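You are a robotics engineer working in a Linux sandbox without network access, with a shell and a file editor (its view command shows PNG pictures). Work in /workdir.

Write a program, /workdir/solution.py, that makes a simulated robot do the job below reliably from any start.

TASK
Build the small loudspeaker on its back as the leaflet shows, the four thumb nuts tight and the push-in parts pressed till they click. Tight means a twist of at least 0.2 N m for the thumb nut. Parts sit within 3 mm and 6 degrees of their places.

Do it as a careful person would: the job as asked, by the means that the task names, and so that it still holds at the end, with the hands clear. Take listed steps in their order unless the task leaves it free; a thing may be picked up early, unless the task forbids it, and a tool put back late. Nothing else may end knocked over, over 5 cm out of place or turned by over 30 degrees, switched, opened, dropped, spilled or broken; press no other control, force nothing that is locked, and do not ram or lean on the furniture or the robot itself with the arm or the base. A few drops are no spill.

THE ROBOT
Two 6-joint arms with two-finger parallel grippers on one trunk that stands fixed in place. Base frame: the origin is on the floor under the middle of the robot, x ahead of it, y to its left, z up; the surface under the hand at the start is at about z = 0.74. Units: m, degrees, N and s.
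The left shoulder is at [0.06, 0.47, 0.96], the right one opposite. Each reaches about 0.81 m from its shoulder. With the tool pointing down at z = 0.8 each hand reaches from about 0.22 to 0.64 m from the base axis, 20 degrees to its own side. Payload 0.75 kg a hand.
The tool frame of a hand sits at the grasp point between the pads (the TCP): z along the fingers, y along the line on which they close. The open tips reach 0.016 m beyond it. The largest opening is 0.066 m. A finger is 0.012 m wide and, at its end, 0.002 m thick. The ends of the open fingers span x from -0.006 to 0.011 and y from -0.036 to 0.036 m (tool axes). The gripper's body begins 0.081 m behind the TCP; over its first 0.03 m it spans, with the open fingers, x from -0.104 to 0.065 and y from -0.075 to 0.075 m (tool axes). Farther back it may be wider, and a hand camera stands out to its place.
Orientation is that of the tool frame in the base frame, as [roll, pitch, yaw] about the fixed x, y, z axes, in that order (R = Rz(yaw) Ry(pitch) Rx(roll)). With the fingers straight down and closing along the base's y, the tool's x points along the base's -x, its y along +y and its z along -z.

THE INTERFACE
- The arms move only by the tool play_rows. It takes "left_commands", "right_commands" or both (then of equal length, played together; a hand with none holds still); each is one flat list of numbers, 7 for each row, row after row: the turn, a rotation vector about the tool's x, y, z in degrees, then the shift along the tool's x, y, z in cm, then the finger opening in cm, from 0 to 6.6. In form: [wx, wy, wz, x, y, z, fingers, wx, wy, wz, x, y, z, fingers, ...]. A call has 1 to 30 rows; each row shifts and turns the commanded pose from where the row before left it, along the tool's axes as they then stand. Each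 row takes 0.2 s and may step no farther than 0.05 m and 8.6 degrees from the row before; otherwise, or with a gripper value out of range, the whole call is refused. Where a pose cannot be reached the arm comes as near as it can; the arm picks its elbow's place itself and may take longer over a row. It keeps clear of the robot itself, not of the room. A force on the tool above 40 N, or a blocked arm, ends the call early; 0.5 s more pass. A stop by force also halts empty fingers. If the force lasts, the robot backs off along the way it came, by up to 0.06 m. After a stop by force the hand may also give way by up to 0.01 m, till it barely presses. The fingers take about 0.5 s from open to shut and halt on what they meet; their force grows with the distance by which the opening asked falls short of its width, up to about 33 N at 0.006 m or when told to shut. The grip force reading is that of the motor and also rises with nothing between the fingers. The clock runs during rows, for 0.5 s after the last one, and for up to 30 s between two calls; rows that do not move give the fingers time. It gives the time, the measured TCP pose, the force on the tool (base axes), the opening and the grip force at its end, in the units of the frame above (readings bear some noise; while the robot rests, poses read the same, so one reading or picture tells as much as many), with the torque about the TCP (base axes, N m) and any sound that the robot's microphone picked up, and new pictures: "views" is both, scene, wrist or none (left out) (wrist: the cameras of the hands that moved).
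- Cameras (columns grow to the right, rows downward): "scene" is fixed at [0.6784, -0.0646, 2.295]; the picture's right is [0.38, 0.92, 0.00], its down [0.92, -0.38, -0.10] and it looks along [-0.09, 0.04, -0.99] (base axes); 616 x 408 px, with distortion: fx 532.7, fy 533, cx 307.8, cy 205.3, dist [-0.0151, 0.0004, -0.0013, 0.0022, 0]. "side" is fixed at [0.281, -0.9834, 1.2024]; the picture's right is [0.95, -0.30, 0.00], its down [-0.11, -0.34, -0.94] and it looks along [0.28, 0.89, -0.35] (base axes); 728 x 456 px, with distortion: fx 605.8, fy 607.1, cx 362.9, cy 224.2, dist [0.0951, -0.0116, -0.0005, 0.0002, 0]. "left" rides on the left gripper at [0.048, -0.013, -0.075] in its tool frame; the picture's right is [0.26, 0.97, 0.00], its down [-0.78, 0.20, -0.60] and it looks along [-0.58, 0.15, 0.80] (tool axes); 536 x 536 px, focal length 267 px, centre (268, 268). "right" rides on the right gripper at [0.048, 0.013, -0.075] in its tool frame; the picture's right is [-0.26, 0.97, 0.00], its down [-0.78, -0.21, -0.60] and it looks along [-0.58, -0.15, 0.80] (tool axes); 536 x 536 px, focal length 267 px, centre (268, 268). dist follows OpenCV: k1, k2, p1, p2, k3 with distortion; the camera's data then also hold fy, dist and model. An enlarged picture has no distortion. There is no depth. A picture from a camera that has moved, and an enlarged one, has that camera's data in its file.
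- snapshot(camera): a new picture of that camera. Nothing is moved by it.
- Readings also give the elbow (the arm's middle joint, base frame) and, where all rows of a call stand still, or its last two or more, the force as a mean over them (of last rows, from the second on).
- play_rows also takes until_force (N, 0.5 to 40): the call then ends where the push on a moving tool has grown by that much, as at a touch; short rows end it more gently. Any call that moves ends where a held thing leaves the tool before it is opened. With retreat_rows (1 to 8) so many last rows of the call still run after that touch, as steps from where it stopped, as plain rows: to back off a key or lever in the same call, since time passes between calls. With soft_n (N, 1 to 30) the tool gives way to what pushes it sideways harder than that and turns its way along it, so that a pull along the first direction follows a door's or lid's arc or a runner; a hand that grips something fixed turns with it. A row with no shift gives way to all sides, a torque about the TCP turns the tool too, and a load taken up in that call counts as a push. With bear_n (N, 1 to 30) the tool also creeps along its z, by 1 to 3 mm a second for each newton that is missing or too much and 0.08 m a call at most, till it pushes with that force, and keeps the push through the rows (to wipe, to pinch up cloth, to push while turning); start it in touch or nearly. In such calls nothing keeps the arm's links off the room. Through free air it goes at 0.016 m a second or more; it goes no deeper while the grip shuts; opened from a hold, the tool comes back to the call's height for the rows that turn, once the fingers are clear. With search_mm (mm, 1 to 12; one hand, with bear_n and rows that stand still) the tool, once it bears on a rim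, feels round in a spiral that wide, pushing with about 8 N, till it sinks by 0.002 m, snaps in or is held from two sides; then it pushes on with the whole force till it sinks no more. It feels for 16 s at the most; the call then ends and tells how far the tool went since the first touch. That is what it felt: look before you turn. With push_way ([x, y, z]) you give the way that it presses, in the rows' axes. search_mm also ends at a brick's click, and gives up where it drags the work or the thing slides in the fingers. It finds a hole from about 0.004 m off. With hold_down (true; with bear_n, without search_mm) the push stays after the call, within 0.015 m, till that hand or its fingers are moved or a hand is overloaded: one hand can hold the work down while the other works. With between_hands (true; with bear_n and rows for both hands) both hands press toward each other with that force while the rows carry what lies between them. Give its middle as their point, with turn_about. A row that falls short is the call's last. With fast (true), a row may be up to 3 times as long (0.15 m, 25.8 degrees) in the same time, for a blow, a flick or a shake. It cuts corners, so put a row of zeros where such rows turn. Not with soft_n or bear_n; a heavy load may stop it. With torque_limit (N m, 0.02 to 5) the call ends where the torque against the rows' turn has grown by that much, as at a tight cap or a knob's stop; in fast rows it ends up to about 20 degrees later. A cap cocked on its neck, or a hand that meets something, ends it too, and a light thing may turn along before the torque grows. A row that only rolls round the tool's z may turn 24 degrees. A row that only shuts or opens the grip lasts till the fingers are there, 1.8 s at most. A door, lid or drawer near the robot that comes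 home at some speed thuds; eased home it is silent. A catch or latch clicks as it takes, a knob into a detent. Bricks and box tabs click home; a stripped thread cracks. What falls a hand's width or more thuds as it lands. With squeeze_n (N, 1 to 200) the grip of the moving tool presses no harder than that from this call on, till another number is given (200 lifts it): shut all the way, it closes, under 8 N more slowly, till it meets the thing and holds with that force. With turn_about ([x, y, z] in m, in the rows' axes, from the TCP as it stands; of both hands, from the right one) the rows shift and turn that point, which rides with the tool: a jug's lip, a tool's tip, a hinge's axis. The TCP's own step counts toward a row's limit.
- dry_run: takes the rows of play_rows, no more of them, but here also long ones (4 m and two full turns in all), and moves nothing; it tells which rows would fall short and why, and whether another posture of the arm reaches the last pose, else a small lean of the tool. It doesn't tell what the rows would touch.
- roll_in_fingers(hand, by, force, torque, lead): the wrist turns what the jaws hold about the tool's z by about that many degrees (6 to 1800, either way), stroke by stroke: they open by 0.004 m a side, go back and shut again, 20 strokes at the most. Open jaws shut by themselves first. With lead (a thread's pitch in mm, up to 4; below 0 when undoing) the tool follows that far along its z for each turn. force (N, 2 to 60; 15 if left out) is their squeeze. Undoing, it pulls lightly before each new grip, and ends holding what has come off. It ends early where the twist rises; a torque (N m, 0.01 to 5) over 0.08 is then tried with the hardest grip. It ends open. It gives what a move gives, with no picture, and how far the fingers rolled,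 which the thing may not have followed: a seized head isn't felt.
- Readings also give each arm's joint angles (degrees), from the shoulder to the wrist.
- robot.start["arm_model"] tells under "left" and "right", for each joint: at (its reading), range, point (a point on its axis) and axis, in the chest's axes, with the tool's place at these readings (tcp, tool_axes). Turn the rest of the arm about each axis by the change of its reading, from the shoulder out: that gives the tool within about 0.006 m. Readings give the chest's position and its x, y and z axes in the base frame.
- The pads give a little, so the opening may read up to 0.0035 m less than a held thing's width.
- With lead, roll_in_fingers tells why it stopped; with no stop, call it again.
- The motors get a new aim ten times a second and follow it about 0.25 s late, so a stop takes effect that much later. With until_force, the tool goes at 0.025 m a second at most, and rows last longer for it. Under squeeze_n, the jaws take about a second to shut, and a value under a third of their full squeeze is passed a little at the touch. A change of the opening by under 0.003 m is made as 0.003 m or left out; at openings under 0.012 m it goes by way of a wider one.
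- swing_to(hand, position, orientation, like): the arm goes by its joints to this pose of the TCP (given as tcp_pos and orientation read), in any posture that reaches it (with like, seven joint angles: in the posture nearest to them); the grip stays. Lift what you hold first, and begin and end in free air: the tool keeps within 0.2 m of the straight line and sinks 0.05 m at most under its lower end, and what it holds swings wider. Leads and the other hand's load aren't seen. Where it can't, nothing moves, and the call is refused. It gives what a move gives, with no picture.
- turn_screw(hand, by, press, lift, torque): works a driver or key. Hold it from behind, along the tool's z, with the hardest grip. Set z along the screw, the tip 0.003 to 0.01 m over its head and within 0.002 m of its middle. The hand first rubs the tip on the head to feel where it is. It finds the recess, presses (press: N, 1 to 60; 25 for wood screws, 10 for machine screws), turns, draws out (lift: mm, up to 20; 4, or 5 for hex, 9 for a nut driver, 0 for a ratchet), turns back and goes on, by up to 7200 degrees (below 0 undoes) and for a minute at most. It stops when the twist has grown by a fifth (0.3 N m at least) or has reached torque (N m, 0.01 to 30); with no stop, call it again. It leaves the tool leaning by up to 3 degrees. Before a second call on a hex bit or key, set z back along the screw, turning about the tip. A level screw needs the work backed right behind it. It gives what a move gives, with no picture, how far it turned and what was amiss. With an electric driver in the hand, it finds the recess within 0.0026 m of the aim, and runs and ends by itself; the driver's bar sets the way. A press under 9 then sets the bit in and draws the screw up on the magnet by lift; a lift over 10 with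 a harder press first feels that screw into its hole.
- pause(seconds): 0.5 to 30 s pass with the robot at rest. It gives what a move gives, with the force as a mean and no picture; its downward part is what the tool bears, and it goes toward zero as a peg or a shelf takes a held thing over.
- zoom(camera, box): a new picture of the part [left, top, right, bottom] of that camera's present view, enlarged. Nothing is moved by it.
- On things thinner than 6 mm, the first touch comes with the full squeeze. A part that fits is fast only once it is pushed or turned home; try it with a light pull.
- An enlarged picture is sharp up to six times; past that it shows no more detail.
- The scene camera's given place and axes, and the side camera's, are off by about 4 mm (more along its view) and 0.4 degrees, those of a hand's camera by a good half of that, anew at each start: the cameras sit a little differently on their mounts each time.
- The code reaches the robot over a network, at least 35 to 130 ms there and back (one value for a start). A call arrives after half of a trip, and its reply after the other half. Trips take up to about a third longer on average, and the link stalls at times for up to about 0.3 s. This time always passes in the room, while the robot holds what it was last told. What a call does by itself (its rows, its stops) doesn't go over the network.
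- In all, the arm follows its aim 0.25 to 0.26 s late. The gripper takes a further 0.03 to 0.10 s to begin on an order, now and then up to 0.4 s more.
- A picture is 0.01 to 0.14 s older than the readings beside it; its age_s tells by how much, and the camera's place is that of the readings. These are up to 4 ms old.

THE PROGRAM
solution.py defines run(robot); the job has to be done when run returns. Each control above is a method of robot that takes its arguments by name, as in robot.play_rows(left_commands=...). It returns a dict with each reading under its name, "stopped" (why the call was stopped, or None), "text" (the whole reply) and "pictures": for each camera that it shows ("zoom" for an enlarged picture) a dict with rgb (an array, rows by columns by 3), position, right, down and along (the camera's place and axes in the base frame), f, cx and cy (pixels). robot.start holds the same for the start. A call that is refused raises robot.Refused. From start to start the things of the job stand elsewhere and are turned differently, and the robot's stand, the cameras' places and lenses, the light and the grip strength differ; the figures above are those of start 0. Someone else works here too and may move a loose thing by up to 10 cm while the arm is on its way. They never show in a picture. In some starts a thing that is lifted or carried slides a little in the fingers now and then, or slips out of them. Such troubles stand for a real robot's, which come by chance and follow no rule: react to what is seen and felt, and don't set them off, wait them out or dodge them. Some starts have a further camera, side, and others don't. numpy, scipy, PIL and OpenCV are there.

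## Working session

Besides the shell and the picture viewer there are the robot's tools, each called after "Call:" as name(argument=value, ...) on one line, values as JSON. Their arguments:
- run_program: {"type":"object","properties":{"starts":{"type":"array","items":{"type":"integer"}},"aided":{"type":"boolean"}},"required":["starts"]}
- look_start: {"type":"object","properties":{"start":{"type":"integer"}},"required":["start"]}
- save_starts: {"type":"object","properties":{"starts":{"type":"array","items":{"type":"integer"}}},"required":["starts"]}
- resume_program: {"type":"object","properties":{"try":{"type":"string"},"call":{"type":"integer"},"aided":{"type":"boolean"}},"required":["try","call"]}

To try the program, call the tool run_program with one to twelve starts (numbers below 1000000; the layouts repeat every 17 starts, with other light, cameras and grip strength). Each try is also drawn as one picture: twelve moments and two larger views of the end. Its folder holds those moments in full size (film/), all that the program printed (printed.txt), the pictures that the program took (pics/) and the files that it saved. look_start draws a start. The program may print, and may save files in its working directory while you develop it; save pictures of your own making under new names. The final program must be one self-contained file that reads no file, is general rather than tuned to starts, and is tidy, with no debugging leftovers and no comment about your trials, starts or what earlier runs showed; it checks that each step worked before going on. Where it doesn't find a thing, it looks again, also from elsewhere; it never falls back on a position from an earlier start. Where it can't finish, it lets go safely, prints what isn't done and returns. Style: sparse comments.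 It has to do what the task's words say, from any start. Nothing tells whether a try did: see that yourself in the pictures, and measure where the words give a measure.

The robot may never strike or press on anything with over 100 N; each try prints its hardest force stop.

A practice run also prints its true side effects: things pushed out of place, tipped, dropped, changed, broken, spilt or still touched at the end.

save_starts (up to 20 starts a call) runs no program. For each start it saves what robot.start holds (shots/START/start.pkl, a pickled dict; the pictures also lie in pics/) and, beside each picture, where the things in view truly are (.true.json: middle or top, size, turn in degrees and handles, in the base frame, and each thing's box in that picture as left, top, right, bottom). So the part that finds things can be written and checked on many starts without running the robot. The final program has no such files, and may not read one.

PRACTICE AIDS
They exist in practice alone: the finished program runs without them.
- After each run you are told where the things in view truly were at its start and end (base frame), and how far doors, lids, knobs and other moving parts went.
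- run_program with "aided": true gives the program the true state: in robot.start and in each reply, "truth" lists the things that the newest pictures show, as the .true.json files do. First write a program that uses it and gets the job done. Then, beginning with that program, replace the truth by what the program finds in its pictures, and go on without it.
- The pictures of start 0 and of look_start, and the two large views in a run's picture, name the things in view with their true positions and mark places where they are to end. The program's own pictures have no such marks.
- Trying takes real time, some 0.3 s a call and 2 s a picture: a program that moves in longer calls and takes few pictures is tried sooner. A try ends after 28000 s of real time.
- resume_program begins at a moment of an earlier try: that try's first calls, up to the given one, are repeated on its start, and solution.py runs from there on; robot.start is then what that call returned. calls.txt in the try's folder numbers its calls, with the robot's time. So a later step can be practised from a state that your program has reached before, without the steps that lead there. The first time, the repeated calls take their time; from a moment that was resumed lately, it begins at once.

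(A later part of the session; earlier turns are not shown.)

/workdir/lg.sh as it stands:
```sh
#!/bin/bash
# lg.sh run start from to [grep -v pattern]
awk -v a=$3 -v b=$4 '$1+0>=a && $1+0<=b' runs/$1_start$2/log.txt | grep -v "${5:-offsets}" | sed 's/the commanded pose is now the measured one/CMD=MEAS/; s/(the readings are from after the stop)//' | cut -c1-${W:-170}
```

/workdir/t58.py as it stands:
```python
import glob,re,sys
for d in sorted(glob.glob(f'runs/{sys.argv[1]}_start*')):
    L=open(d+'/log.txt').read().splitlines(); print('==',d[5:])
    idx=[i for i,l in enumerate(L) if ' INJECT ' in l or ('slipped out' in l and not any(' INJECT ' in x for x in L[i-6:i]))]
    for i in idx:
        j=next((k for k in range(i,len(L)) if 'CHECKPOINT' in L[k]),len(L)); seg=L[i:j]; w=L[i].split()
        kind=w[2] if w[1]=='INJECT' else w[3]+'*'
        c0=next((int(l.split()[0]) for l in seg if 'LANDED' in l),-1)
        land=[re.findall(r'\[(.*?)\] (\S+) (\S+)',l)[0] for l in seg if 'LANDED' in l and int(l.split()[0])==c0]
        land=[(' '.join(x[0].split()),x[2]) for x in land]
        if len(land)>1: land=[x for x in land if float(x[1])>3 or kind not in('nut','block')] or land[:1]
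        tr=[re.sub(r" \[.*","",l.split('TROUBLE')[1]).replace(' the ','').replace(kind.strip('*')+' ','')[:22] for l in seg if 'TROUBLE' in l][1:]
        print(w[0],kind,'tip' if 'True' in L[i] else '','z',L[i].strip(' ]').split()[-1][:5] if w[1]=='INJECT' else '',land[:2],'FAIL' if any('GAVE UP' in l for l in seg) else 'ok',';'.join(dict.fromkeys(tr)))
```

```bash
cd /workdir && cat src/h_survey.py src/d_view.py
```

```text
# ---------------------------------------------------------------- finding the parts

AREA = np.array([[0.17, -0.76], [0.95, 0.72]])
# Largest first: how many there are of each part, and by which angles it may lie tipped.
STOCK = {"baffle": (1, [0]), "woofer": (1, [0]), "board": (1, [0]), "vent": (2, [85, 0]), "tweeter": (1, [0]),
         "block": (2, [0]), "nut": (4, [0]), "knob": (1, [0])}
LEAST_WORTH = {"block": 1.12, "vent": 1.1, "nut": 0.85}
GLARES, SHADES = (0, (90, 110, 70), (100, 145, 190)), (0, (-85, -60, 0))


def flattened(tiles, eye, area):
    """Views from one place, joined into one that looks straight down, 1 mm to a pixel."""
    size = np.round((area[1] - area[0])[::-1] / MM).astype(int)
    centre = (area[1] - eye[:2])[::-1] / MM
    view = View({"rgb": np.zeros((*size[::-1], 3)), "f": (eye[2] - TABLE) / MM, "cx": centre[0], "cy": centre[1]},
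                pose(eye, np.array([-EY, -EX, -EZ]).T))
    ground = view.on_plane(np.indices(size).T.reshape(-1, 2), TABLE)
    total, weight = np.zeros_like(view.rgb), np.full(view.rgb.shape[:2], 1e-6, np.float32)
    for tile in tiles:
        at = np.float32(tile.project(ground)[0]).reshape(*weight.shape, 2)
        share = np.clip(np.minimum(at, tile.size - 1 - at).min(2), 0, 12)
        total += cv2.remap(tile.rgb, at, None, cv2.INTER_LINEAR) * share[..., None]
        weight += share
    view.rgb = total / weight[..., None]
    return view


def overhead_view(robot, correction):
    """The whole table, from enlarged pictures of the scene camera."""
    whole = View(robot.start["pictures"]["scene"])
    eye = whole.camera[:3, 3] + correction[:3]
    ground = np.array([(x, y, TABLE) for x in np.linspace(*AREA[:, 0], 60) for y in np.linspace(*AREA[:, 1], 110)])
    uv = whole.project(ground)[0]
    low, high = np.maximum(uv.min(0) - 4, 0).astype(int), np.minimum(uv.max(0) + 4, whole.size).astype(int)
    magnify = norm(eye - ground.mean(0)) / whole.f / (1.15 * MM)
    cuts = [np.linspace(a, b, int(np.ceil((b - a) * magnify / n)) + 1) for a, b, n in zip(low, high, whole.size)]
    tiles = []
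    for (left, right), (top, bottom) in itertools.product(*(zip(c, c[1:]) for c in cuts)):
        if ((uv > (left, top)) & (uv < (right, bottom))).all(1).mean() > 0.002:
            box = np.clip([left - 4, top - 4, right + 4, bottom + 4], 0, np.tile(whole.size, 2)).astype(int)
            picture = robot.zoom(camera="scene", box=box.tolist())["pictures"]["zoom"]
            tiles.append(View(picture, nudged(camera_pose(picture), correction)))
    return flattened(tiles, eye, AREA)


def resting(kind, tilt, height=0.0):
    """The pose of a part that rests with its middle above the origin, tipped by this angle."""
    T = pose(R=turn(EY * tilt * DEG))
    X = apply(T, CLOUDS[kind])
    return shifted(T, np.r_[-(X.min(0) + X.max(0))[:2] / 2, TABLE + height - X[:, 2].min()])


def settled(T, supports):
    """The baffle's pose where it comes down flat or leaning on the table and on these points."""
    flat = flat_pose(*T[:2, 3], TABLE, bearing(T[:3, 0]))
    half, X = CLOUDS["baffle"][:, :2].max(0), apply(inv(flat), supports)
    X = np.vstack([X[(np.abs(X[:, :2]) < half).all(1)], np.c_[CORNERS * half, np.zeros(4)]])
    a, b, c = linprog(EZ, -np.c_[X[:, :2], np.ones(len(X))], -X[:, 2], bounds=(None, None)).x
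    return flat @ pose(EZ * c, turn_onto(EZ, np.array([-a, -b, 1])))


def tones(ratio):
    """Lightness and two hues of colours that are given as multiples of the table's."""
    mix = np.float32([[0.33, 0.33, 0.33], [2.2, -2.2, 0], [0.7, 0.7, -1.4]])
    return np.log(np.clip(ratio, 0.12, None), dtype=np.float32) @ mix.T


class Survey:
    """Finds parts in a flattened view by matching their likenesses, then their edges."""

    def __init__(self, view):
        self.view = view
        small = np.log(view.rgb[::4, ::4] + 4)
        middle = small[small.shape[0] // 4:, small.shape[1] // 8:-small.shape[1] // 8]
        middle = middle[middle[..., 0] > middle[..., 2] + 0.25]
        wood = np.median(middle - middle.mean(1, keepdims=True), axis=0)
        woody = np.linalg.norm(small - small.mean(2, keepdims=True) - wood, axis=2) < 0.16
        woody = np.float32(woody & (small.mean(2) > np.median(middle.mean(1)) - 0.5))[..., None]
        ground = sum(w * cv2.GaussianBlur(np.dstack([small * woody, woody]), (0, 0), s) for s, w in ((7, 1), (35, 0.02)))
        ground = cv2.resize(np.exp(ground[..., :3] / (ground[..., 3:] + 1e-9)), tuple(view.size))
        self.tones = tones((view.rgb + 4) / ground)
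        self.woody = cv2.resize(woody, tuple(view.size))
        self.maps = {cell: cv2.blur(self.tones, (cell, cell))[::cell, ::cell] for cell in (1, 2, 4)}
        self.explained = np.zeros(view.rgb.shape[:2], np.uint8)

    def pixels(self, kind, T):
        return outline_of(self.view.project(apply(T, CLOUDS[kind]))[0])

    def match(self, kind, T, reach, count=1):
        """Slides a part's likeness by up to reach (rows, columns); gives the best (score, pose) pairs."""
        uv = self.pixels(kind, T)
        cell = 4 if np.ptp(uv, axis=0).max() > 200 else 2 if kind not in ("nut", "knob") else 1
        low, high = ((uv.min(0) - 6) // cell).astype(int), ((uv.max(0) + 6) // cell).astype(int) + 2
        grid = np.indices(high - low).T
        colour = self.view.render((grid + low).reshape(-1, 2) * cell, [(SHAPES[kind], T)])[1]
        margin = np.array(reach[::-1]) // cell
        frame = np.float32([[1, 0, margin[0] - low[0]], [0, 1, margin[1] - low[1]]])
        patch = cv2.warpAffine(self.maps[cell], frame, tuple(high - low + 2 * margin), flags=cv2.INTER_NEAREST)
        power = cv2.matchTemplate(patch ** 2, np.ones((*grid.shape[:2], 3), np.float32), cv2.TM_CCORR)
        brass, score = np.linalg.norm(colour - BRASS, axis=1, keepdims=True) < 20, 0
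        for glare in (0,) if kind != "nut" else GLARES if abs(T[2, 2]) > 0.9 else SHADES:
            likeness = cv2.GaussianBlur(tones((colour + brass * glare) / WOOD).reshape(*grid.shape[:2], 3), (0, 0), 0.6)
            own = (likeness ** 2).sum()
            cross = cv2.matchTemplate(patch, likeness, cv2.TM_CCORR)
            score = np.maximum(score, cross / np.sqrt((power + 0.1 * own) * own / 1.1))
        nearness = (self.view.camera[2, 3] - apply(T, CLOUDS[kind].mean(0))[2]) / self.view.f
        found = []
        for _ in range(count):
            _, best, _, at = cv2.minMaxLoc(score)
            du, dv = (at - margin) * cell * nearness
            found.append((best, shifted(T, (-dv, -du, 0))))
            cv2.circle(score, at, int(max(high - low) * 0.5), 0, -1)
        return found

    def plausible(self, kind, T):
        """Whether a part would lie here on bare table, clear of what has been found already."""
        body, ring = np.zeros((2, *self.explained.shape), np.uint8)
        corners = np.int32(self.pixels(kind, T))
        cv2.polylines(ring, [corners], True, 1, 50)
        cv2.fillConvexPoly(body, corners, 1)
        ring = (ring > body) & (self.explained == 0)
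        return body.any() and ring.any() and self.explained[body > 0].mean() < 0.45 and self.woody[ring].mean() > 0.45

    def candidates(self, kind, rest, count):
        span = 0 if abs(rest[2, 2]) > 0.99 and not SHAPES[kind].boxes else 180 if kind == "block" else 360
        step = 10 if kind in ("cabinet", "baffle") else 20
        (width, height), found, tried, places = self.view.size, [], [], []
        strips = self.view.on_plane([(width * k / 6, height / 2) for k in (1, 3, 5)], TABLE)
        for (x, y, _), yaw in itertools.product(strips, range(0, span + (not span), step)):
            T = flat_pose(x, y, 0, yaw * DEG) @ rest
            found += self.match(kind, T, (height // 2 - 24, width // 6 + 12), 2 * count + (2 if span else 8))
        for score, T in sorted(found, key=lambda f: -f[0]):
            place = T @ inv(rest)
            if score > 0.3 and len(places) < 2 * count + 2 and all(norm(place[:3, 3] - p) > 0.025 for p in tried):
                tried.append(place[:3, 3])
                if self.plausible(kind, T):
                    places.append(place)
        return [self.refine(kind, place, rest, span) for place in places]

    def refine(self, kind, place, rest, span):
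        """The best pose near a place, with its worth; a part's two ends are told apart here."""
        results = []
        for flip in (0, 180) if span == 360 else (0,):
            score, T = max((self.match(kind, place @ flat_pose(0, 0, 0, (flip + a) * DEG) @ rest, (16, 16))[0]
                            for a in ((-10, -5, 0, 5, 10) if span else (0,))), key=lambda f: f[0])
            cov = spread(4, 4, 4, 3, 3, 3) if kind == "baffle" else spread(3, 3, 0.3, 0.2, 0.2, 4)
            fit = self.view.fit(SHAPES[kind], T, cov, reach=8 if SHAPES[kind].boxes else 4)
            results.append((score + 0.5 * fit.quality, fit.pose))
        log("cand", kind, results[0][1][:2, 3], [np.round(r[0], 2) for r in results])  #D
        return max(results, key=lambda r: r[0])

    def explain(self, part):
        cv2.fillConvexPoly(self.explained, np.int32(self.pixels(part.kind, part.pose)), 1)

    def find(self, kind, count, tilts, height=0.0):
        found = [pair for tilt in tilts for pair in self.candidates(kind, resting(kind, tilt, height), count)]
        parts = []
        for worth, T in sorted(found, key=lambda f: -f[0]):
            if worth > LEAST_WORTH.get(kind, 1.0) and len(parts) < count and self.plausible(kind, T):
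                parts.append(Part(kind, T))
                self.explain(parts[-1])
                log("found", kind, T[:3, 3], T[:3, 2], round(worth, 2))  #D
        return parts

    def find_leaning(self, lost, parts):
        """Finds the baffle near where it fell, among the parts that lay there before."""
        supports = np.vstack([apply(p.pose, p.cloud) for p in parts if p.kind != "baffle"])
        steps, guesses = np.linspace(-0.1, 0.1, 6), []
        for x, y, yaw in itertools.product(steps, steps, range(-30, 31, 10)):
            guesses += self.match("baffle", settled(lost.pose @ flat_pose(x, y, 0, yaw * DEG), supports), (24, 24))
        others = [(p.shape, p.pose) for p in parts if p.kind == "cabinet"]
        fit = max((self.view.fit(lost.shape, T, spread(8, 8, 10, 7, 7, 5), others, reach=16)
                   for _, T in sorted(guesses, key=lambda g: -g[0])[:10]), key=lambda f: f.quality)
        log("LEANING", fit.quality, fit.pose[:3, 3], fit.pose[:3, 2])  #D
        return [Part("baffle", fit.pose)] * (fit.quality > 0.55)

    def find_fallen(self, kind, places, parts, seat):
        """Finds a part that has come down on other things near these places, but not at this seat."""
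        view, bodies, seen = self.view, [(p.shape, p.pose) for p in parts], self.maps[2]
        grid, size = np.indices(seen.shape[1::-1]).T * 2, CLOUDS[kind][:, 0].max() / MM
        near = (np.linalg.norm(grid[:, :, None] - view.project(np.array(places))[0], axis=3) < 170).any(2)
        depth, colour, _ = view.render(grid[near], bodies)
        gain, height = np.zeros(near.shape, np.float32), np.full(near.shape, TABLE)
        height[near] = np.where(depth > 0, np.maximum(view.camera[2, 3] - depth, TABLE), TABLE)
        known, own = (np.linalg.norm(seen[near] - tones(np.divide(c, WOOD)), axis=1) for c in (colour, TINT[kind]))
        gain[near] = np.clip(known - 1.2 * own, 0, 0.6) * (depth > 0) * (colour.max(1) > max(DARK))
        for part in (p for p in parts if p.kind in (kind, "nut")):
            cv2.circle(gain, np.int32(view.project(part.middle)[0] / 2), int(part.cloud[:, 0].max() / MM * 0.65), 0, -1)
        self.gain = gain  #D
        gain, found = cv2.GaussianBlur(gain, (0, 0), size / 4), []
        for _ in range(3):
            _, best, _, (u, v) = cv2.minMaxLoc(gain)
            cv2.circle(gain, (u, v), int(size * 0.9), 0, -1)
            under = height[np.linalg.norm(grid - grid[v, u], axis=2) < 0.8 * size]
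            middle = view.on_plane(grid[v, u], np.percentile(under, 70) + CLOUDS[kind][:, 2].mean())[0]
            if best > 0.05 and norm((middle - seat)[:2]) > 0.016:
                fit = view.find_tumbled(kind, middle, bodies)
                log("FALLEN", kind, best, fit.quality, middle, fit.pose[:3, 3], fit.pose[:3, 2])  #D
                found.append((fit.quality + best, Part(kind, fit.pose)))
        return [part for worth, part in sorted(found, key=lambda f: -f[0])[:1] if worth > 0.85]

    def clutter(self):
        """Points on the table that show edges of other things."""
        smooth = cv2.GaussianBlur(self.tones[..., 0], (0, 0), 1.5)
        known = cv2.dilate(self.explained, cv2.getStructuringElement(cv2.MORPH_ELLIPSE, (41, 41)))
        _, labels, stats, _ = cv2.connectedComponentsWithStats(np.uint8((np.hypot(*np.gradient(smooth)) > 0.025) > known))
        edges = (labels > 0) & (stats[labels, cv2.CC_STAT_AREA] > 120)
        return self.view.on_plane(np.argwhere(edges[::2, ::2])[:, ::-1] * 2, TABLE)[:, :2]

# ---------------------------------------------------------------- seeing

class View:
    """A picture with the pose of its camera (x right, y down, z along)."""

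    def __init__(self, picture, camera=None):
        self.rgb = picture["rgb"].astype(np.float32)
        self.f, self.centre = float(picture["f"]), np.array([picture["cx"], picture["cy"]]) - 0.5
        self.size = np.array(self.rgb.shape[1::-1])
        self.camera = camera_pose(picture) if camera is None else camera
        self.arm, self.fingers = None, []
        self.key = picture.get('position'), picture.get('age_s'), picture['cx']  #D

    def project(self, X):
        q = (np.asarray(X) - self.camera[:3, 3]) @ self.camera[:3, :3]
        return q[..., :2] / np.maximum(q[..., 2:], 1e-3) * self.f + self.centre, q[..., 2]

    def rays(self, uv):
        return np.c_[(uv - self.centre) / self.f, np.ones(len(uv))] @ self.camera[:3, :3].T

    def on_plane(self, uv, z):
        rays = self.rays(np.reshape(uv, (-1, 2)))
        return self.camera[:3, 3] + rays * (z - self.camera[2, 3]) / np.minimum(rays[:, 2:], -1e-3)

    def inside(self, uv, margin=3):
        return ((uv > margin) & (uv < self.size - 1 - margin)).all(-1)

    def render(self, uv, bodies):
        """Depth, expected colour and index of the body (-1: none) seen at these pixels."""
        rays = self.rays(uv)
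        depth, colour, owner = np.full(len(uv), np.inf), np.tile(np.float64(WOOD), (len(uv), 1)), np.full(len(uv), -1)
        for k, (shape, T) in enumerate(bodies):
            d, c, n = shape.cast(apply(inv(T), self.camera[:3, 3]), rays @ T[:3, :3])
            hit = d < depth
            depth[hit], owner[hit] = d[hit], k
            colour[hit] = c[hit] * (0.6 + 0.4 * np.clip(n[hit] @ T[2, :3], 0, 1))[:, None]
        depth[(owner < 0) & (self.on_plane(uv, TABLE)[:, 0] < STAND[0])] = 0  # edges against the stand don't count
        return depth, colour, owner

    def edges(self, shape, T, others=(), pitch=4.0):
        """The visible edges of a shape: points in its frame, normals in the picture, expected colour steps."""
        eye = apply(inv(T), self.camera[:3, 3])
        P, tangent = shape.outline(eye, lambda p: pitch * norm(p - eye) / self.f)
        uv, z = self.project(apply(T, P))
        along = self.project(apply(T, P + 1e-4 * tangent))[0] - uv
        keep = self.inside(uv) & (z > 0.02) & (np.linalg.norm(along, axis=1) * z / self.f > 2e-5)
        P, uv, z, normal = P[keep], uv[keep], z[keep], unit(along[keep])[:, ::-1] * (1, -1)
        probes = np.vstack([uv + k * normal for k in (-0.15, 0.15, -1.2, 1.2)])
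        depth, colour, owner = (a.reshape(4, len(P), *a.shape[1:])
                                for a in self.render(probes, [(shape, T), *others, *self.fingers]))
        slack = np.maximum(1.5 * MM, 2.5 * z / self.f)
        close, far = colour[1] - colour[0], colour[3] - colour[2]
        strength = np.linalg.norm(far, axis=1) / np.linalg.norm(colour[2] + colour[3], axis=1) * 2
        keep = ((depth[:2].min(0) > z - slack) & (owner[:2] == 0).any(0) & (strength > 0.15)
                & ((owner[2:] <= 0) | (depth[2:] > z - slack)).all(0) & ((close * far).sum(1) > 0.3 * (far * far).sum(1)))
        # Foam, white and bright metal may be darker or lighter than anything but black, the baffle than anything but wood.
        known = (colour[2:].max(2).min(0) < 60) | all(shape is not SHAPES[kind] for kind in GLOSSY)
        known &= (colour[2:].max((0, 2)) > 100) | (shape is not SHAPES["baffle"])
        return P[keep], normal[keep], (unit(far) * known[:, None])[keep]

    def response(self, uv, normal, step, reach, blur):
        """How well the picture matches the expected colour steps, along each normal."""
        s = np.arange(-reach - 1.0, reach + 1.1, 0.5)
        image = cv2.GaussianBlur(self.rgb, (0, 0), blur)
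        profile = 0
        for side in (-1.2, 0, 1.2):
            at = (uv + side * normal[:, ::-1] * (1, -1))[:, None] + s[:, None] * normal[:, None]
            profile = profile + cv2.remap(image, at.astype(np.float32), None, cv2.INTER_LINEAR,
                                          borderMode=cv2.BORDER_REPLICATE) / 3
        change = profile[:, 4:] - profile[:, :-4]
        size = np.linalg.norm(change, axis=2)
        agree = np.where(step.any(1)[:, None], np.einsum("nsc,nc->ns", change, step) / (size + 1e-6), 0.7)
        mean = unit(profile[:, 4:] + profile[:, :-4])
        hue = np.linalg.norm(change - mean * (change * mean).sum(2, keepdims=True), axis=2)
        return s[2:-2], size * np.clip(agree + 0.1, 0, 1) + hue, np.linalg.norm(profile[:, 2:-2], axis=2)

    def candidates(self, uv, normal, step, reach, blur):
        """For each edge point the few best places along its normal, and how distinct they are (0 to 1)."""
        s, score, bright = self.response(uv, normal, step, reach, blur)
        a, b, c = score[:, :-2], score[:, 1:-1], score[:, 2:]
        peak = np.where((b >= a) & (b > c), b / (bright[:, 1:-1] * 0.06 + 6) * max(1, blur), 0)
        rows, best = np.arange(len(uv))[:, None], np.argsort(-peak, axis=1)[:, :4]
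        fine = 0.25 * (a - c) / np.minimum(a - 2 * b + c, -1e-6)
        peak = peak[rows, best]
        return (s[1:-1] + np.clip(fine, -0.25, 0.25))[rows, best], np.clip(peak - 0.45, 0, None) / (peak + 0.3)

    def jacobian(self, X, origin, normal):
        """Change of the edges' places along their normals with a nudge of the body."""
        q = (X - self.camera[:3, 3]) @ self.camera[:3, :3]
        g = (np.c_[normal, -(normal * q[:, :2]).sum(1) / q[:, 2]] * self.f / q[:, 2:]) @ self.camera[:3, :3].T
        return np.c_[g, np.cross(X - origin, g)]

    def coarse(self, shape, T, others, reach):
        """Slides a shape across the picture, by up to reach pixels, to where its edges match best."""
        P, normal, step = self.edges(shape, T, others)
        if len(P) < 8:
            return T, 0.0
        pick = np.linspace(0, len(P) - 1, min(len(P), 150)).astype(int)
        (uv, z), normal, step = self.project(apply(T, P[pick])), normal[pick], step[pick]
        grid = float(np.clip(np.ptp(uv, axis=0).max() / 45, 1, 4))
        image = cv2.GaussianBlur(self.rgb, (0, 0), 0.8 * grid)
        scale = (np.linalg.norm(image, axis=2, keepdims=True) * 0.06 + 6) / grid * 4
        gx, gy = (cv2.Sobel(image, -1, dx, 1 - dx) / scale for dx in (1, 0))
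        s = np.arange(-(reach // grid), reach // grid + 1) * grid
        shifts = np.stack(np.meshgrid(s, s), -1).reshape(-1, 2)
        shifts = shifts[np.linalg.norm(shifts, axis=1) <= reach]
        at = (uv[None] + shifts[:, None]).astype(np.float32)
        known = step.any(1)
        step = np.where(known[:, None], step, (0.8, 0.5, 0.2))
        ax, ay = ((cv2.remap(g, at, None, cv2.INTER_LINEAR) * step).sum(2) for g in (gx, gy))
        across = ax * normal[:, 0] + ay * normal[:, 1]
        across = np.where(known, across, np.abs(across))
        score = (np.clip(across, 0, None) ** 3 / (np.hypot(ax, ay) ** 3 + 0.8 * np.hypot(ax, ay) ** 2 + 0.05)).mean(1)
        k = np.argmax(score * (1 - 0.15 * (shifts ** 2).sum(1) / reach ** 2))
        return shifted(T, self.camera[:3, :2] @ shifts[k] * np.median(z) / self.f), float(score[k])

    def fit(self, shape, prior, cov, others=(), start=None, reach=8):
        """Fits a shape's edges to the picture, given a prior pose and its covariance."""
        T = prior if start is None else start
        firm = np.linalg.inv(cov)
        for reach in [r for r in (16, 8, 4) if r <= reach] + [2.5, 2]:
            P, normal, step = self.edges(shape, T, others)
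            if len(P) < 8:
                return Fit(prior, np.zeros((6, 6)), 0.0, 0)
            seen = self.project(apply(T, P))[0]
            places, distinct = self.candidates(seen, normal, step, int(reach + 1), max(0.7, reach / 8))
            for width in np.geomspace(reach * 0.7, max(reach * 0.25, 0.7), 5):
                X = apply(T, P)
                miss = places - ((self.project(X)[0] - seen) * normal).sum(1)[:, None]
                vote = distinct / (1 + (miss / width) ** 2) ** 2
                rows, k = np.arange(len(P)), vote.argmax(1)
                miss, J = miss[rows, k], self.jacobian(X, T[:3, 3], normal)
                weight = vote[rows, k] / (width ** 2 + len(P) / 150)
                info = (J.T * weight) @ J
                T = nudged(T, np.linalg.solve(info + firm, J.T @ (weight * miss) - firm @ offset(T, prior)))
        good = np.clip(2.5 * distinct, 0, 1) * (np.abs(places - (places[rows, k] - miss)[:, None]) < 1.2)
        return Fit(T, info, float(good.max(1).mean()), len(P))

    def find(self, shape, prior, cov, others=(), least=0.6):
        """Like fit, but searches as widely as the covariance asks."""
        reach = 3 * np.sqrt(np.linalg.eigvalsh(cov[:3, :3])[-1]) * self.f / norm(prior[:3, 3] - self.camera[:3, 3])
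        fit = self.fit(shape, prior, cov, others) if reach < 12 else Fit(prior, None, 0.0, 0)
        if fit.quality < max(least, 0.8):
            twist, size = min(np.sqrt(cov[5, 5]), 15 * DEG), np.abs(shape.boxes)[:, :6].max() if shape.boxes else 0.03
            steps = int(twist * max(size, 0.06) / 0.0035 + 0.6) if shape.boxes or prior[2, 2] < 0.9 else 0
            starts = [self.coarse(shape, nudged(prior, np.r_[0, 0, 0, 0, 0, a]), others, np.clip(reach, 15, 90))
                      for a in np.linspace(-2 * twist, 2 * twist, 2 * steps + 1) * (steps > 0)]
            for start, _ in sorted(starts, key=lambda s: -s[1])[:2]:
                fit = max(fit, self.fit(shape, prior, cov, others, start), key=lambda f: f.quality)
        log_fit(self, shape, prior, fit, others)  #D
        return fit

    def find_tumbled(self, kind, middle, others, rival=None):
        """Fits a part that lies any way up with its middle near a point; a rival fit has to be clearly beaten."""
        shape, fits = SHAPES[kind], []
        reach = 0.014 * self.f / norm(middle - self.camera[:3, 3])
        for tilt in [0] if shape.boxes else [0, 15, 30, *TIPPED.get(kind, ())]:
            yaws = range(0, 360 if tilt % 180 or shape.boxes else 1, 45 if 0 < tilt < 45 else 20)
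            starts = [self.coarse(shape, pose(middle, turn(EZ * yaw * DEG) @ turn(EY * tilt * DEG))
                                  @ pose(-CLOUDS[kind].mean(0)), others, reach) for yaw in yaws]
            fits += [self.fit(shape, T, spread(4, 4, 5, 9, 9, 9), others) for T, _ in sorted(starts, key=lambda s: -s[1])[:3]]
        fit = max(fits, key=lambda f: f.evidence)
        log("tumbled", kind, " ".join("%.2f/%d/%d" % (f.quality, np.arccos(np.clip(f.pose[2, 2], -1, 1)) / DEG, f.count) for f in fits))  #D
        log_fit(self, shape, pose(middle), fit, others)  #D
        if rival is None:
            return fit
        differs = rival.quality < 0.6 or angle_between(fit.pose[:3, 2], rival.pose[:3, 2]) > 18 * DEG
        return fit if differs and fit.quality > 0.62 and fit.evidence > 1.15 * rival.evidence + 3 else rival


class Fit:
    def __init__(self, T, info, quality, count):
        self.pose, self.info, self.quality, self.count = T, info, quality, count
        self.evidence = count * (quality - 0.5)


def camera_pose(picture):
    axes = np.array([picture["right"], picture["down"], picture["along"]], float).T
    return pose(picture["position"], Rotation.from_matrix(axes).as_matrix())
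```

```bash
cd /workdir && W=150 ./lg.sh 037 135 225 290 "offsets\|cand\|descend\|rise\| call \|swing\|found\|tumbled" | head -90
```

```text
225 fit 63 block q 0.81 n 125 [-1.9 -0.6 0.3] [-0.1 -0.5 -0.2]
225 fit 64 block q 0.65 n 123 [-4.6 -0.6 -11.4] [-1.8 -1.0 86.7]
225 TRUTH block [0.464, 0.16, 0.752] -92.0 0 [0.74, 0.764]
227 GRIP block gap 49.0 width 49.4
229 fit 65 block q 0.84 n 178 [1.5 -0.0 -1.5] [0.4 -2.5 0.2]
229 hold block [ 0.3  0.1 25.6] [ 0.046 -0.009 -0.999]
232 fit 66 block q 0.81 n 179 [1.5 0.2 -1.4] [-0.3 -2.7 -0.2]
232 hold block [ 0.2  0.4 25.5] [ 0.05   0.    -0.999]
232 fit 67 cabinet q 0.88 n 460 [-0.0 0.3 -0.0] [-0.0 -0.2 -0.1]
232 MISS block [3.6 -2.1 97.4] [-0.9 -0.4 -0.2]
232 TRUTH block [0.276, 0.105, 0.871] -96.0 3 [0.858, 0.885]
234 fit 68 block q 0.74 n 179 [0.2 0.0 -0.5] [-0.0 -0.6 -0.1]
234 fit 69 block q 0.85 n 174 [1.7 0.2 -1.9] [1.1 -2.8 0.5]
234 fit 70 block q 0.86 n 174 [1.7 0.2 3.0] [1.1 -2.8 0.5]
234 SLID [1.7 0.2 -2.0] [1.1 -2.8 0.5]
234 hold block [ 0.1  0.4 26. ] [ 0.049 -0.024 -0.999]
234 fit 71 cabinet q 0.9 n 532 [-0.0 0.1 0.4] [0.2 0.3 0.1]
234 MISS block [1.1 -0.9 -0.1] [1.0 -0.9 0.3]
234 TRUTH block [0.273, 0.106, 0.775] -96.0 3 [0.762, 0.788]
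236 fit 72 block q 0.8 n 171 [0.0 -0.0 -0.1] [0.1 -0.0 0.0]
236 hold block [ 0.   0.4 26. ] [ 0.049 -0.025 -0.998]
236 fit 73 cabinet q 0.88 n 567 [0.1 0.3 0.4] [0.1 0.2 0.1]
236 MISS block [-0.2 0.0 0.2] [0.0 0.0 -0.1]
236 TRUTH block [0.272, 0.107, 0.776] -96.0 4 [0.762, 0.789]
237 FED block 1.822 limit 2.0
238 FED block 0.871 limit 2.0
239 fit 74 block q 0.87 n 171 [-0.2 -0.2 -0.8] [0.4 2.8 -0.4]
239 hold block [ 0.2  0.2 26.8] [-0.001 -0.026 -1.   ]
239 fit 75 cabinet q 0.88 n 564 [0.1 0.1 0.4] [0.1 0.2 0.0]
239 MISS block [-0.1 -0.6 0.1] [-0.1 2.6 -0.4]
239 TRUTH block [0.272, 0.107, 0.766] -97.0 7 [0.751, 0.781]
242 fit 76 cabinet q 0.84 n 714 [-0.0 -0.3 0.0] [0.1 0.1 0.1]
242 FLAT 0.657
242 fit 77 block q 0.86 n 115 [-1.9 -0.1 1.3] [0.9 7.0 -1.3]
242 SEATED block 0.858 [0.3 -0.4 1.1] [0.9 7.0 -1.3] []
242 TRUTH block [0.273, 0.107, 0.765] -97.0 9 [0.75, 0.78]
242 TRUTH cabinet [0.291, 0.055, 0.785] -96.0 0 [0.74, 0.831]
242 TROUBLE the block does not sit in its place ['  File "solution.py", line 2039, in install', '    self.check_seated(arm, part, S)', '    ~~~~~~~~~~
254 fit 78 cabinet q 0.88 n 565 [-0.1 -0.0 -0.2] [-0.1 0.0 -0.0]
254 fit 79 block q 0.68 n 44 [-4.2 5.8 -10.8] [2.6 -0.2 -96.8]
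254 FALLEN block 0.565 0.682 [ 0.285 -0.017  0.794] [ 0.281 -0.011  0.783] [-0.032 -0.025  0.999]
254 fit 80 block q 0.45 n 70 [-12.2 -8.2 -13.6] [-1.8 -1.8 83.6]
254 FALLEN block 0.33 0.451 [0.77  0.191 0.752] [0.758 0.182 0.738] [-0.04   0.002  0.999]
254 INSTALL block left [ 0.281 -0.011  0.783]
258 fit 81 block q 0.71 n 119 [-8.9 -6.1 -3.0] [-1.5 2.1 -0.1]
258 fit 82 block q 0.46 n 104 [-4.2 -6.0 -15.3] [-0.1 0.4 -97.0]
258 TRUTH block [0.273, 0.107, 0.765] -97.0 9 [0.75, 0.78]
260 GRIP block gap 0.0 width 49.4
260 TROUBLE the fingers did not close on the block ['  File "solution.py", line 2030, in install', '    arm, S = self.fetch(kind, seat)', '           
273 fit 83 cabinet q 0.88 n 565 [-0.0 0.0 -0.1] [-0.1 0.0 0.0]
273 fit 84 block q 0.7 n 44 [4.3 -13.4 -11.9] [0.4 1.8 -96.7]
273 FALLEN block 0.565 0.703 [ 0.285 -0.019  0.794] [ 0.289 -0.033  0.782] [ 0.014 -0.025  1.   ]
273 fit 85 block q 0.43 n 70 [-10.7 -8.3 -12.7] [2.1 -1.0 -96.1]
273 FALLEN block 0.33 0.431 [0.768 0.191 0.752] [0.758 0.182 0.739] [-0.035 -0.011  0.999]
273 RELAY block left tilt -20.0 pen 0.1 [ 0.289 -0.033  0.782] [ 0.014 -0.025  1.   ] [0.47  0.145 0.74 ] [-0.  0.  1.]
277 fit 86 block q 0.25 n 127 [-9.9 3.3 -5.7] [-1.1 -0.3 5.1]
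277 fit 87 block q 0.21 n 133 [-7.5 5.0 -21.0] [3.8 4.5 102.0]
277 TRUTH block [0.273, 0.107, 0.765] -97.0 9 [0.75, 0.78]
277 TROUBLE the block is not where it was ['  File "solution.py", line 1807, in fetch', '    self.relay(part, self.cabinet.pose, fitters)', '    ~~~~~
277 GAVE UP block the block is not where it was
279 CHECKPOINT block
279 RELAY block left tilt 35.0 pen 0.1 [0.731 0.315 0.74 ] [-0.  0.  1.] [0.575 0.475 0.74 ] [0. 0. 1.]
283 fit 88 block q 0.76 n 151 [-0.7 0.2 0.1] [-0.1 -0.2 0.1]
283 TRUTH block [0.724, 0.32, 0.752] -11.0 0 [0.74, 0.764]
285 GRIP block gap 40.1 width 40.4
287 fit 89 block q 0.78 n 185 [1.0 -0.2 0.8] [-0.0 1.4 -0.2]
287 hold block [ 7.   0.1 19.7] [-0.59   0.001 -0.808]
289 INJECT block 0.3 False [0.69  0.352 0.799]
```

```bash
cd /workdir && python3 t58.py 037 | grep -v " ok" | cut -c1-200; echo; W=150 ./lg.sh 037 141 210 275 "offsets\|cand\|descend\|rise\| call \|swing\|found\|tumbled" | head -60
```

```text
== 037_start130
452 nut tip z 0.82 [('0.668, -0.047, 0.747', '180')] FAIL  no hand can get atnut
654 woofer  z 0.883 [('0.509, 0.14, 0.773', '157')] FAIL  no loose is to be see
== 037_start131
61 board  z 0.846 [('0.535, 0.197, 0.777', '59')] FAIL  no loose is to be see
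658 tweeter  z 0.827 [('0.425, 0.256, 0.762', '72')] FAIL  no loose is to be see
== 037_start132
72 board  z 0.858 [('0.511, -0.107, 0.752', '180')] FAIL  no loose is to be see
304 block  z 0.869 [('0.606, 0.477, 0.752', '0')] FAIL fingers did not close 
== 037_start133
330 nut tip z 0.814 [('0.67, -0.066, 0.747', '180')] FAIL  no hand can get atnut
== 037_start134
== 037_start135
190 block  z 0.783 [('0.724, 0.32, 0.752', '0')] FAIL does not sit in its pl;fingers did not close ;is not where it was
== 037_start136
== 037_start137
572 woofer  z 0.876 [('0.524, 0.14, 0.783', '62')] FAIL  no loose is to be see
== 037_start138
156 block tip z 0.897 [('0.262, 0.043, 0.767', '170')] FAIL fingers did not close 
426 nut tip z 0.854 [('0.388, 0.133, 0.752', '90')] FAIL left arm was stopped
882 knob  z 0.788 [('0.483, 0.168, 0.749', '180')] FAIL is not where it was; no hand can get atkno
== 037_start139
== 037_start140
481 nut tip z 0.908 [('0.36, -0.059, 0.836', '0')] FAIL slipped out offingers;is not where it was
503 nut*  z  [('0.239, 0.175, 0.836', '0'), ('0.367, 0.171, 0.836', '0')] FAIL slipped out offingers;is not where it was
530 nut*  z  [('0.32, -0.192, 0.836', '0'), ('0.191, 0.036, 0.836', '0')] FAIL is not where it was
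579 tweeter  z 0.806 [('0.556, 0.306, 0.756', '0')] FAIL cabinet is not where i
701 woofer  z 0.896 [('0.412, 0.187, 0.775', '0')] FAIL cabinet is not where i
786 vent  z 0.856 [('0.305, 0.236, 0.755', '86')] FAIL cabinet is not where i
925 vent  z 0.862 [('0.293, 0.228, 0.755', '86')] FAIL is not where it was
1017 knob tip z 0.879 [('0.373, 0.054, 0.748', '90')] FAIL is not where it was
== 037_start141
213 block tip z 0.873 [('0.581, 0.289, 0.752', '0')] FAIL is not where it was;fingers did not close 

211 fit 63 block q 0.7 n 200 [0.2 1.0 -0.5] [-0.6 1.1 0.0]
211 fit 64 block q 0.72 n 200 [-0.0 1.0 -0.6] [-1.0 2.1 0.4]
211 fit 65 block q 0.72 n 200 [-0.0 1.0 4.4] [-1.0 2.1 0.4]
211 hold block [ 0.3  0.4 24.3] [-0.016 -0.012 -1.   ]
213 INJECT block 0.3 True [0.572 0.303 0.873]
215 TROUBLE the block slipped out of the fingers ['  File "solution.py", line 732, in set_fingers', '    self.send([STILL], squeeze_n=squeeze)', '    
227 fit 66 cabinet q 0.96 n 802 [-0.6 -0.8 0.2] [0.1 0.3 0.1]
227 fit 67 block q 0.57 n 72 [5.2 -0.9 -11.5] [-3.9 -2.7 -0.7]
227 FALLEN block 0.412 0.573 [ 0.278 -0.027  0.793] [ 0.283 -0.027  0.782] [-0.046  0.069  0.997]
227 fit 68 block q 0.53 n 56 [-4.0 12.9 -10.7] [3.8 -3.0 -88.7]
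227 FALLEN block 0.317 0.53 [0.737 0.26  0.752] [0.733 0.272 0.741] [-0.076 -0.01   0.997]
227 fit 69 block q 0.64 n 72 [-8.4 -12.0 -12.2] [-3.9 3.9 179.6]
227 FALLEN block 0.313 0.639 [0.295 0.009 0.771] [ 0.287 -0.003  0.759] [-0.043  0.044  0.998]
228 LANDED block [0.581, 0.289, 0.752] 88.0 0 [0.74, 0.764]
228 INSTALL block left [ 0.283 -0.027  0.782]
232 fit 70 block q 0.42 n 125 [-0.9 6.7 -4.7] [2.8 3.4 -0.4]
232 fit 71 block q 0.61 n 122 [4.6 10.5 -17.1] [0.9 -1.4 89.6]
232 TRUTH block [0.272, 0.099, 0.762] -91.0 180 [0.75, 0.774]
232 TROUBLE the block is not where it was ['  File "solution.py", line 2030, in install', '    arm, S = self.fetch(kind, seat)', '             ~~~~~~~
243 fit 72 cabinet q 0.95 n 800 [-0.3 -0.3 0.0] [0.1 0.2 0.1]
243 fit 73 block q 0.64 n 72 [0.9 5.4 -11.6] [-1.3 -2.7 89.8]
243 FALLEN block 0.415 0.641 [ 0.278 -0.027  0.793] [ 0.278 -0.021  0.782] [-0.045 -0.015  0.999]
243 fit 74 block q 0.54 n 59 [-5.1 12.8 -11.6] [3.7 -3.2 -88.3]
243 FALLEN block 0.319 0.542 [0.739 0.26  0.752] [0.734 0.272 0.74 ] [-0.077 -0.006  0.997]
243 fit 75 block q 0.65 n 72 [3.2 -13.5 -11.3] [-3.8 3.4 179.6]
243 FALLEN block 0.316 0.653 [0.284 0.01  0.771] [ 0.287 -0.003  0.76 ] [-0.042  0.038  0.998]
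244 LANDED block [0.581, 0.289, 0.752] 88.0 0 [0.74, 0.764]
244 INSTALL block left [ 0.278 -0.021  0.782]
248 fit 76 block q 0.66 n 128 [-1.6 -3.3 -4.4] [-1.8 2.6 -0.9]
248 fit 77 block q 0.65 n 128 [-1.6 -3.5 -15.7] [-2.1 -0.7 -91.3]
248 TRUTH block [0.272, 0.099, 0.762] -91.0 180 [0.75, 0.774]
250 GRIP block gap 0.0 width 49.4
250 TROUBLE the fingers did not close on the block ['  File "solution.py", line 2030, in install', '    arm, S = self.fetch(kind, seat)', '           
262 fit 78 cabinet q 0.96 n 802 [-0.2 -0.2 0.0] [0.1 0.2 0.0]
262 fit 79 block q 0.64 n 72 [0.9 5.4 -11.6] [2.6 -1.4 -90.1]
262 FALLEN block 0.412 0.643 [ 0.277 -0.027  0.793] [ 0.278 -0.021  0.782] [-0.044 -0.014  0.999]
262 fit 80 block q 0.64 n 72 [-1.4 -17.5 -10.4] [-3.2 -0.7 89.2]
262 FALLEN block 0.317 0.644 [0.284 0.01  0.771] [ 0.282 -0.007  0.761] [-0.044  0.028  0.999]
262 fit 81 block q 0.54 n 59 [-5.0 10.8 -11.6] [-3.1 -3.8 91.5]
262 FALLEN block 0.316 0.542 [0.739 0.262 0.752] [0.734 0.272 0.74 ] [-0.076 -0.008  0.997]
263 LANDED block [0.581, 0.289, 0.752] 88.0 0 [0.74, 0.764]
263 INSTALL block left [ 0.278 -0.021  0.782]
267 fit 82 block q 0.68 n 134 [-2.2 -3.3 -4.0] [-1.8 2.4 -1.1]
267 fit 83 block q 0.67 n 133 [-1.8 -3.4 -15.7] [-1.3 1.4 88.6]
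267 TRUTH block [0.272, 0.099, 0.762] -91.0 180 [0.75, 0.774]
269 GRIP block gap 0.0 width 49.4
269 TROUBLE the fingers did not close on the block ['  File "solution.py", line 2030, in install', '    arm, S = self.fetch(kind, seat)', '           
269 GAVE UP block the fingers did not close on the block
271 CHECKPOINT baffle
271 INSTALL baffle right [ 0.64  -0.396  0.75 ]
```

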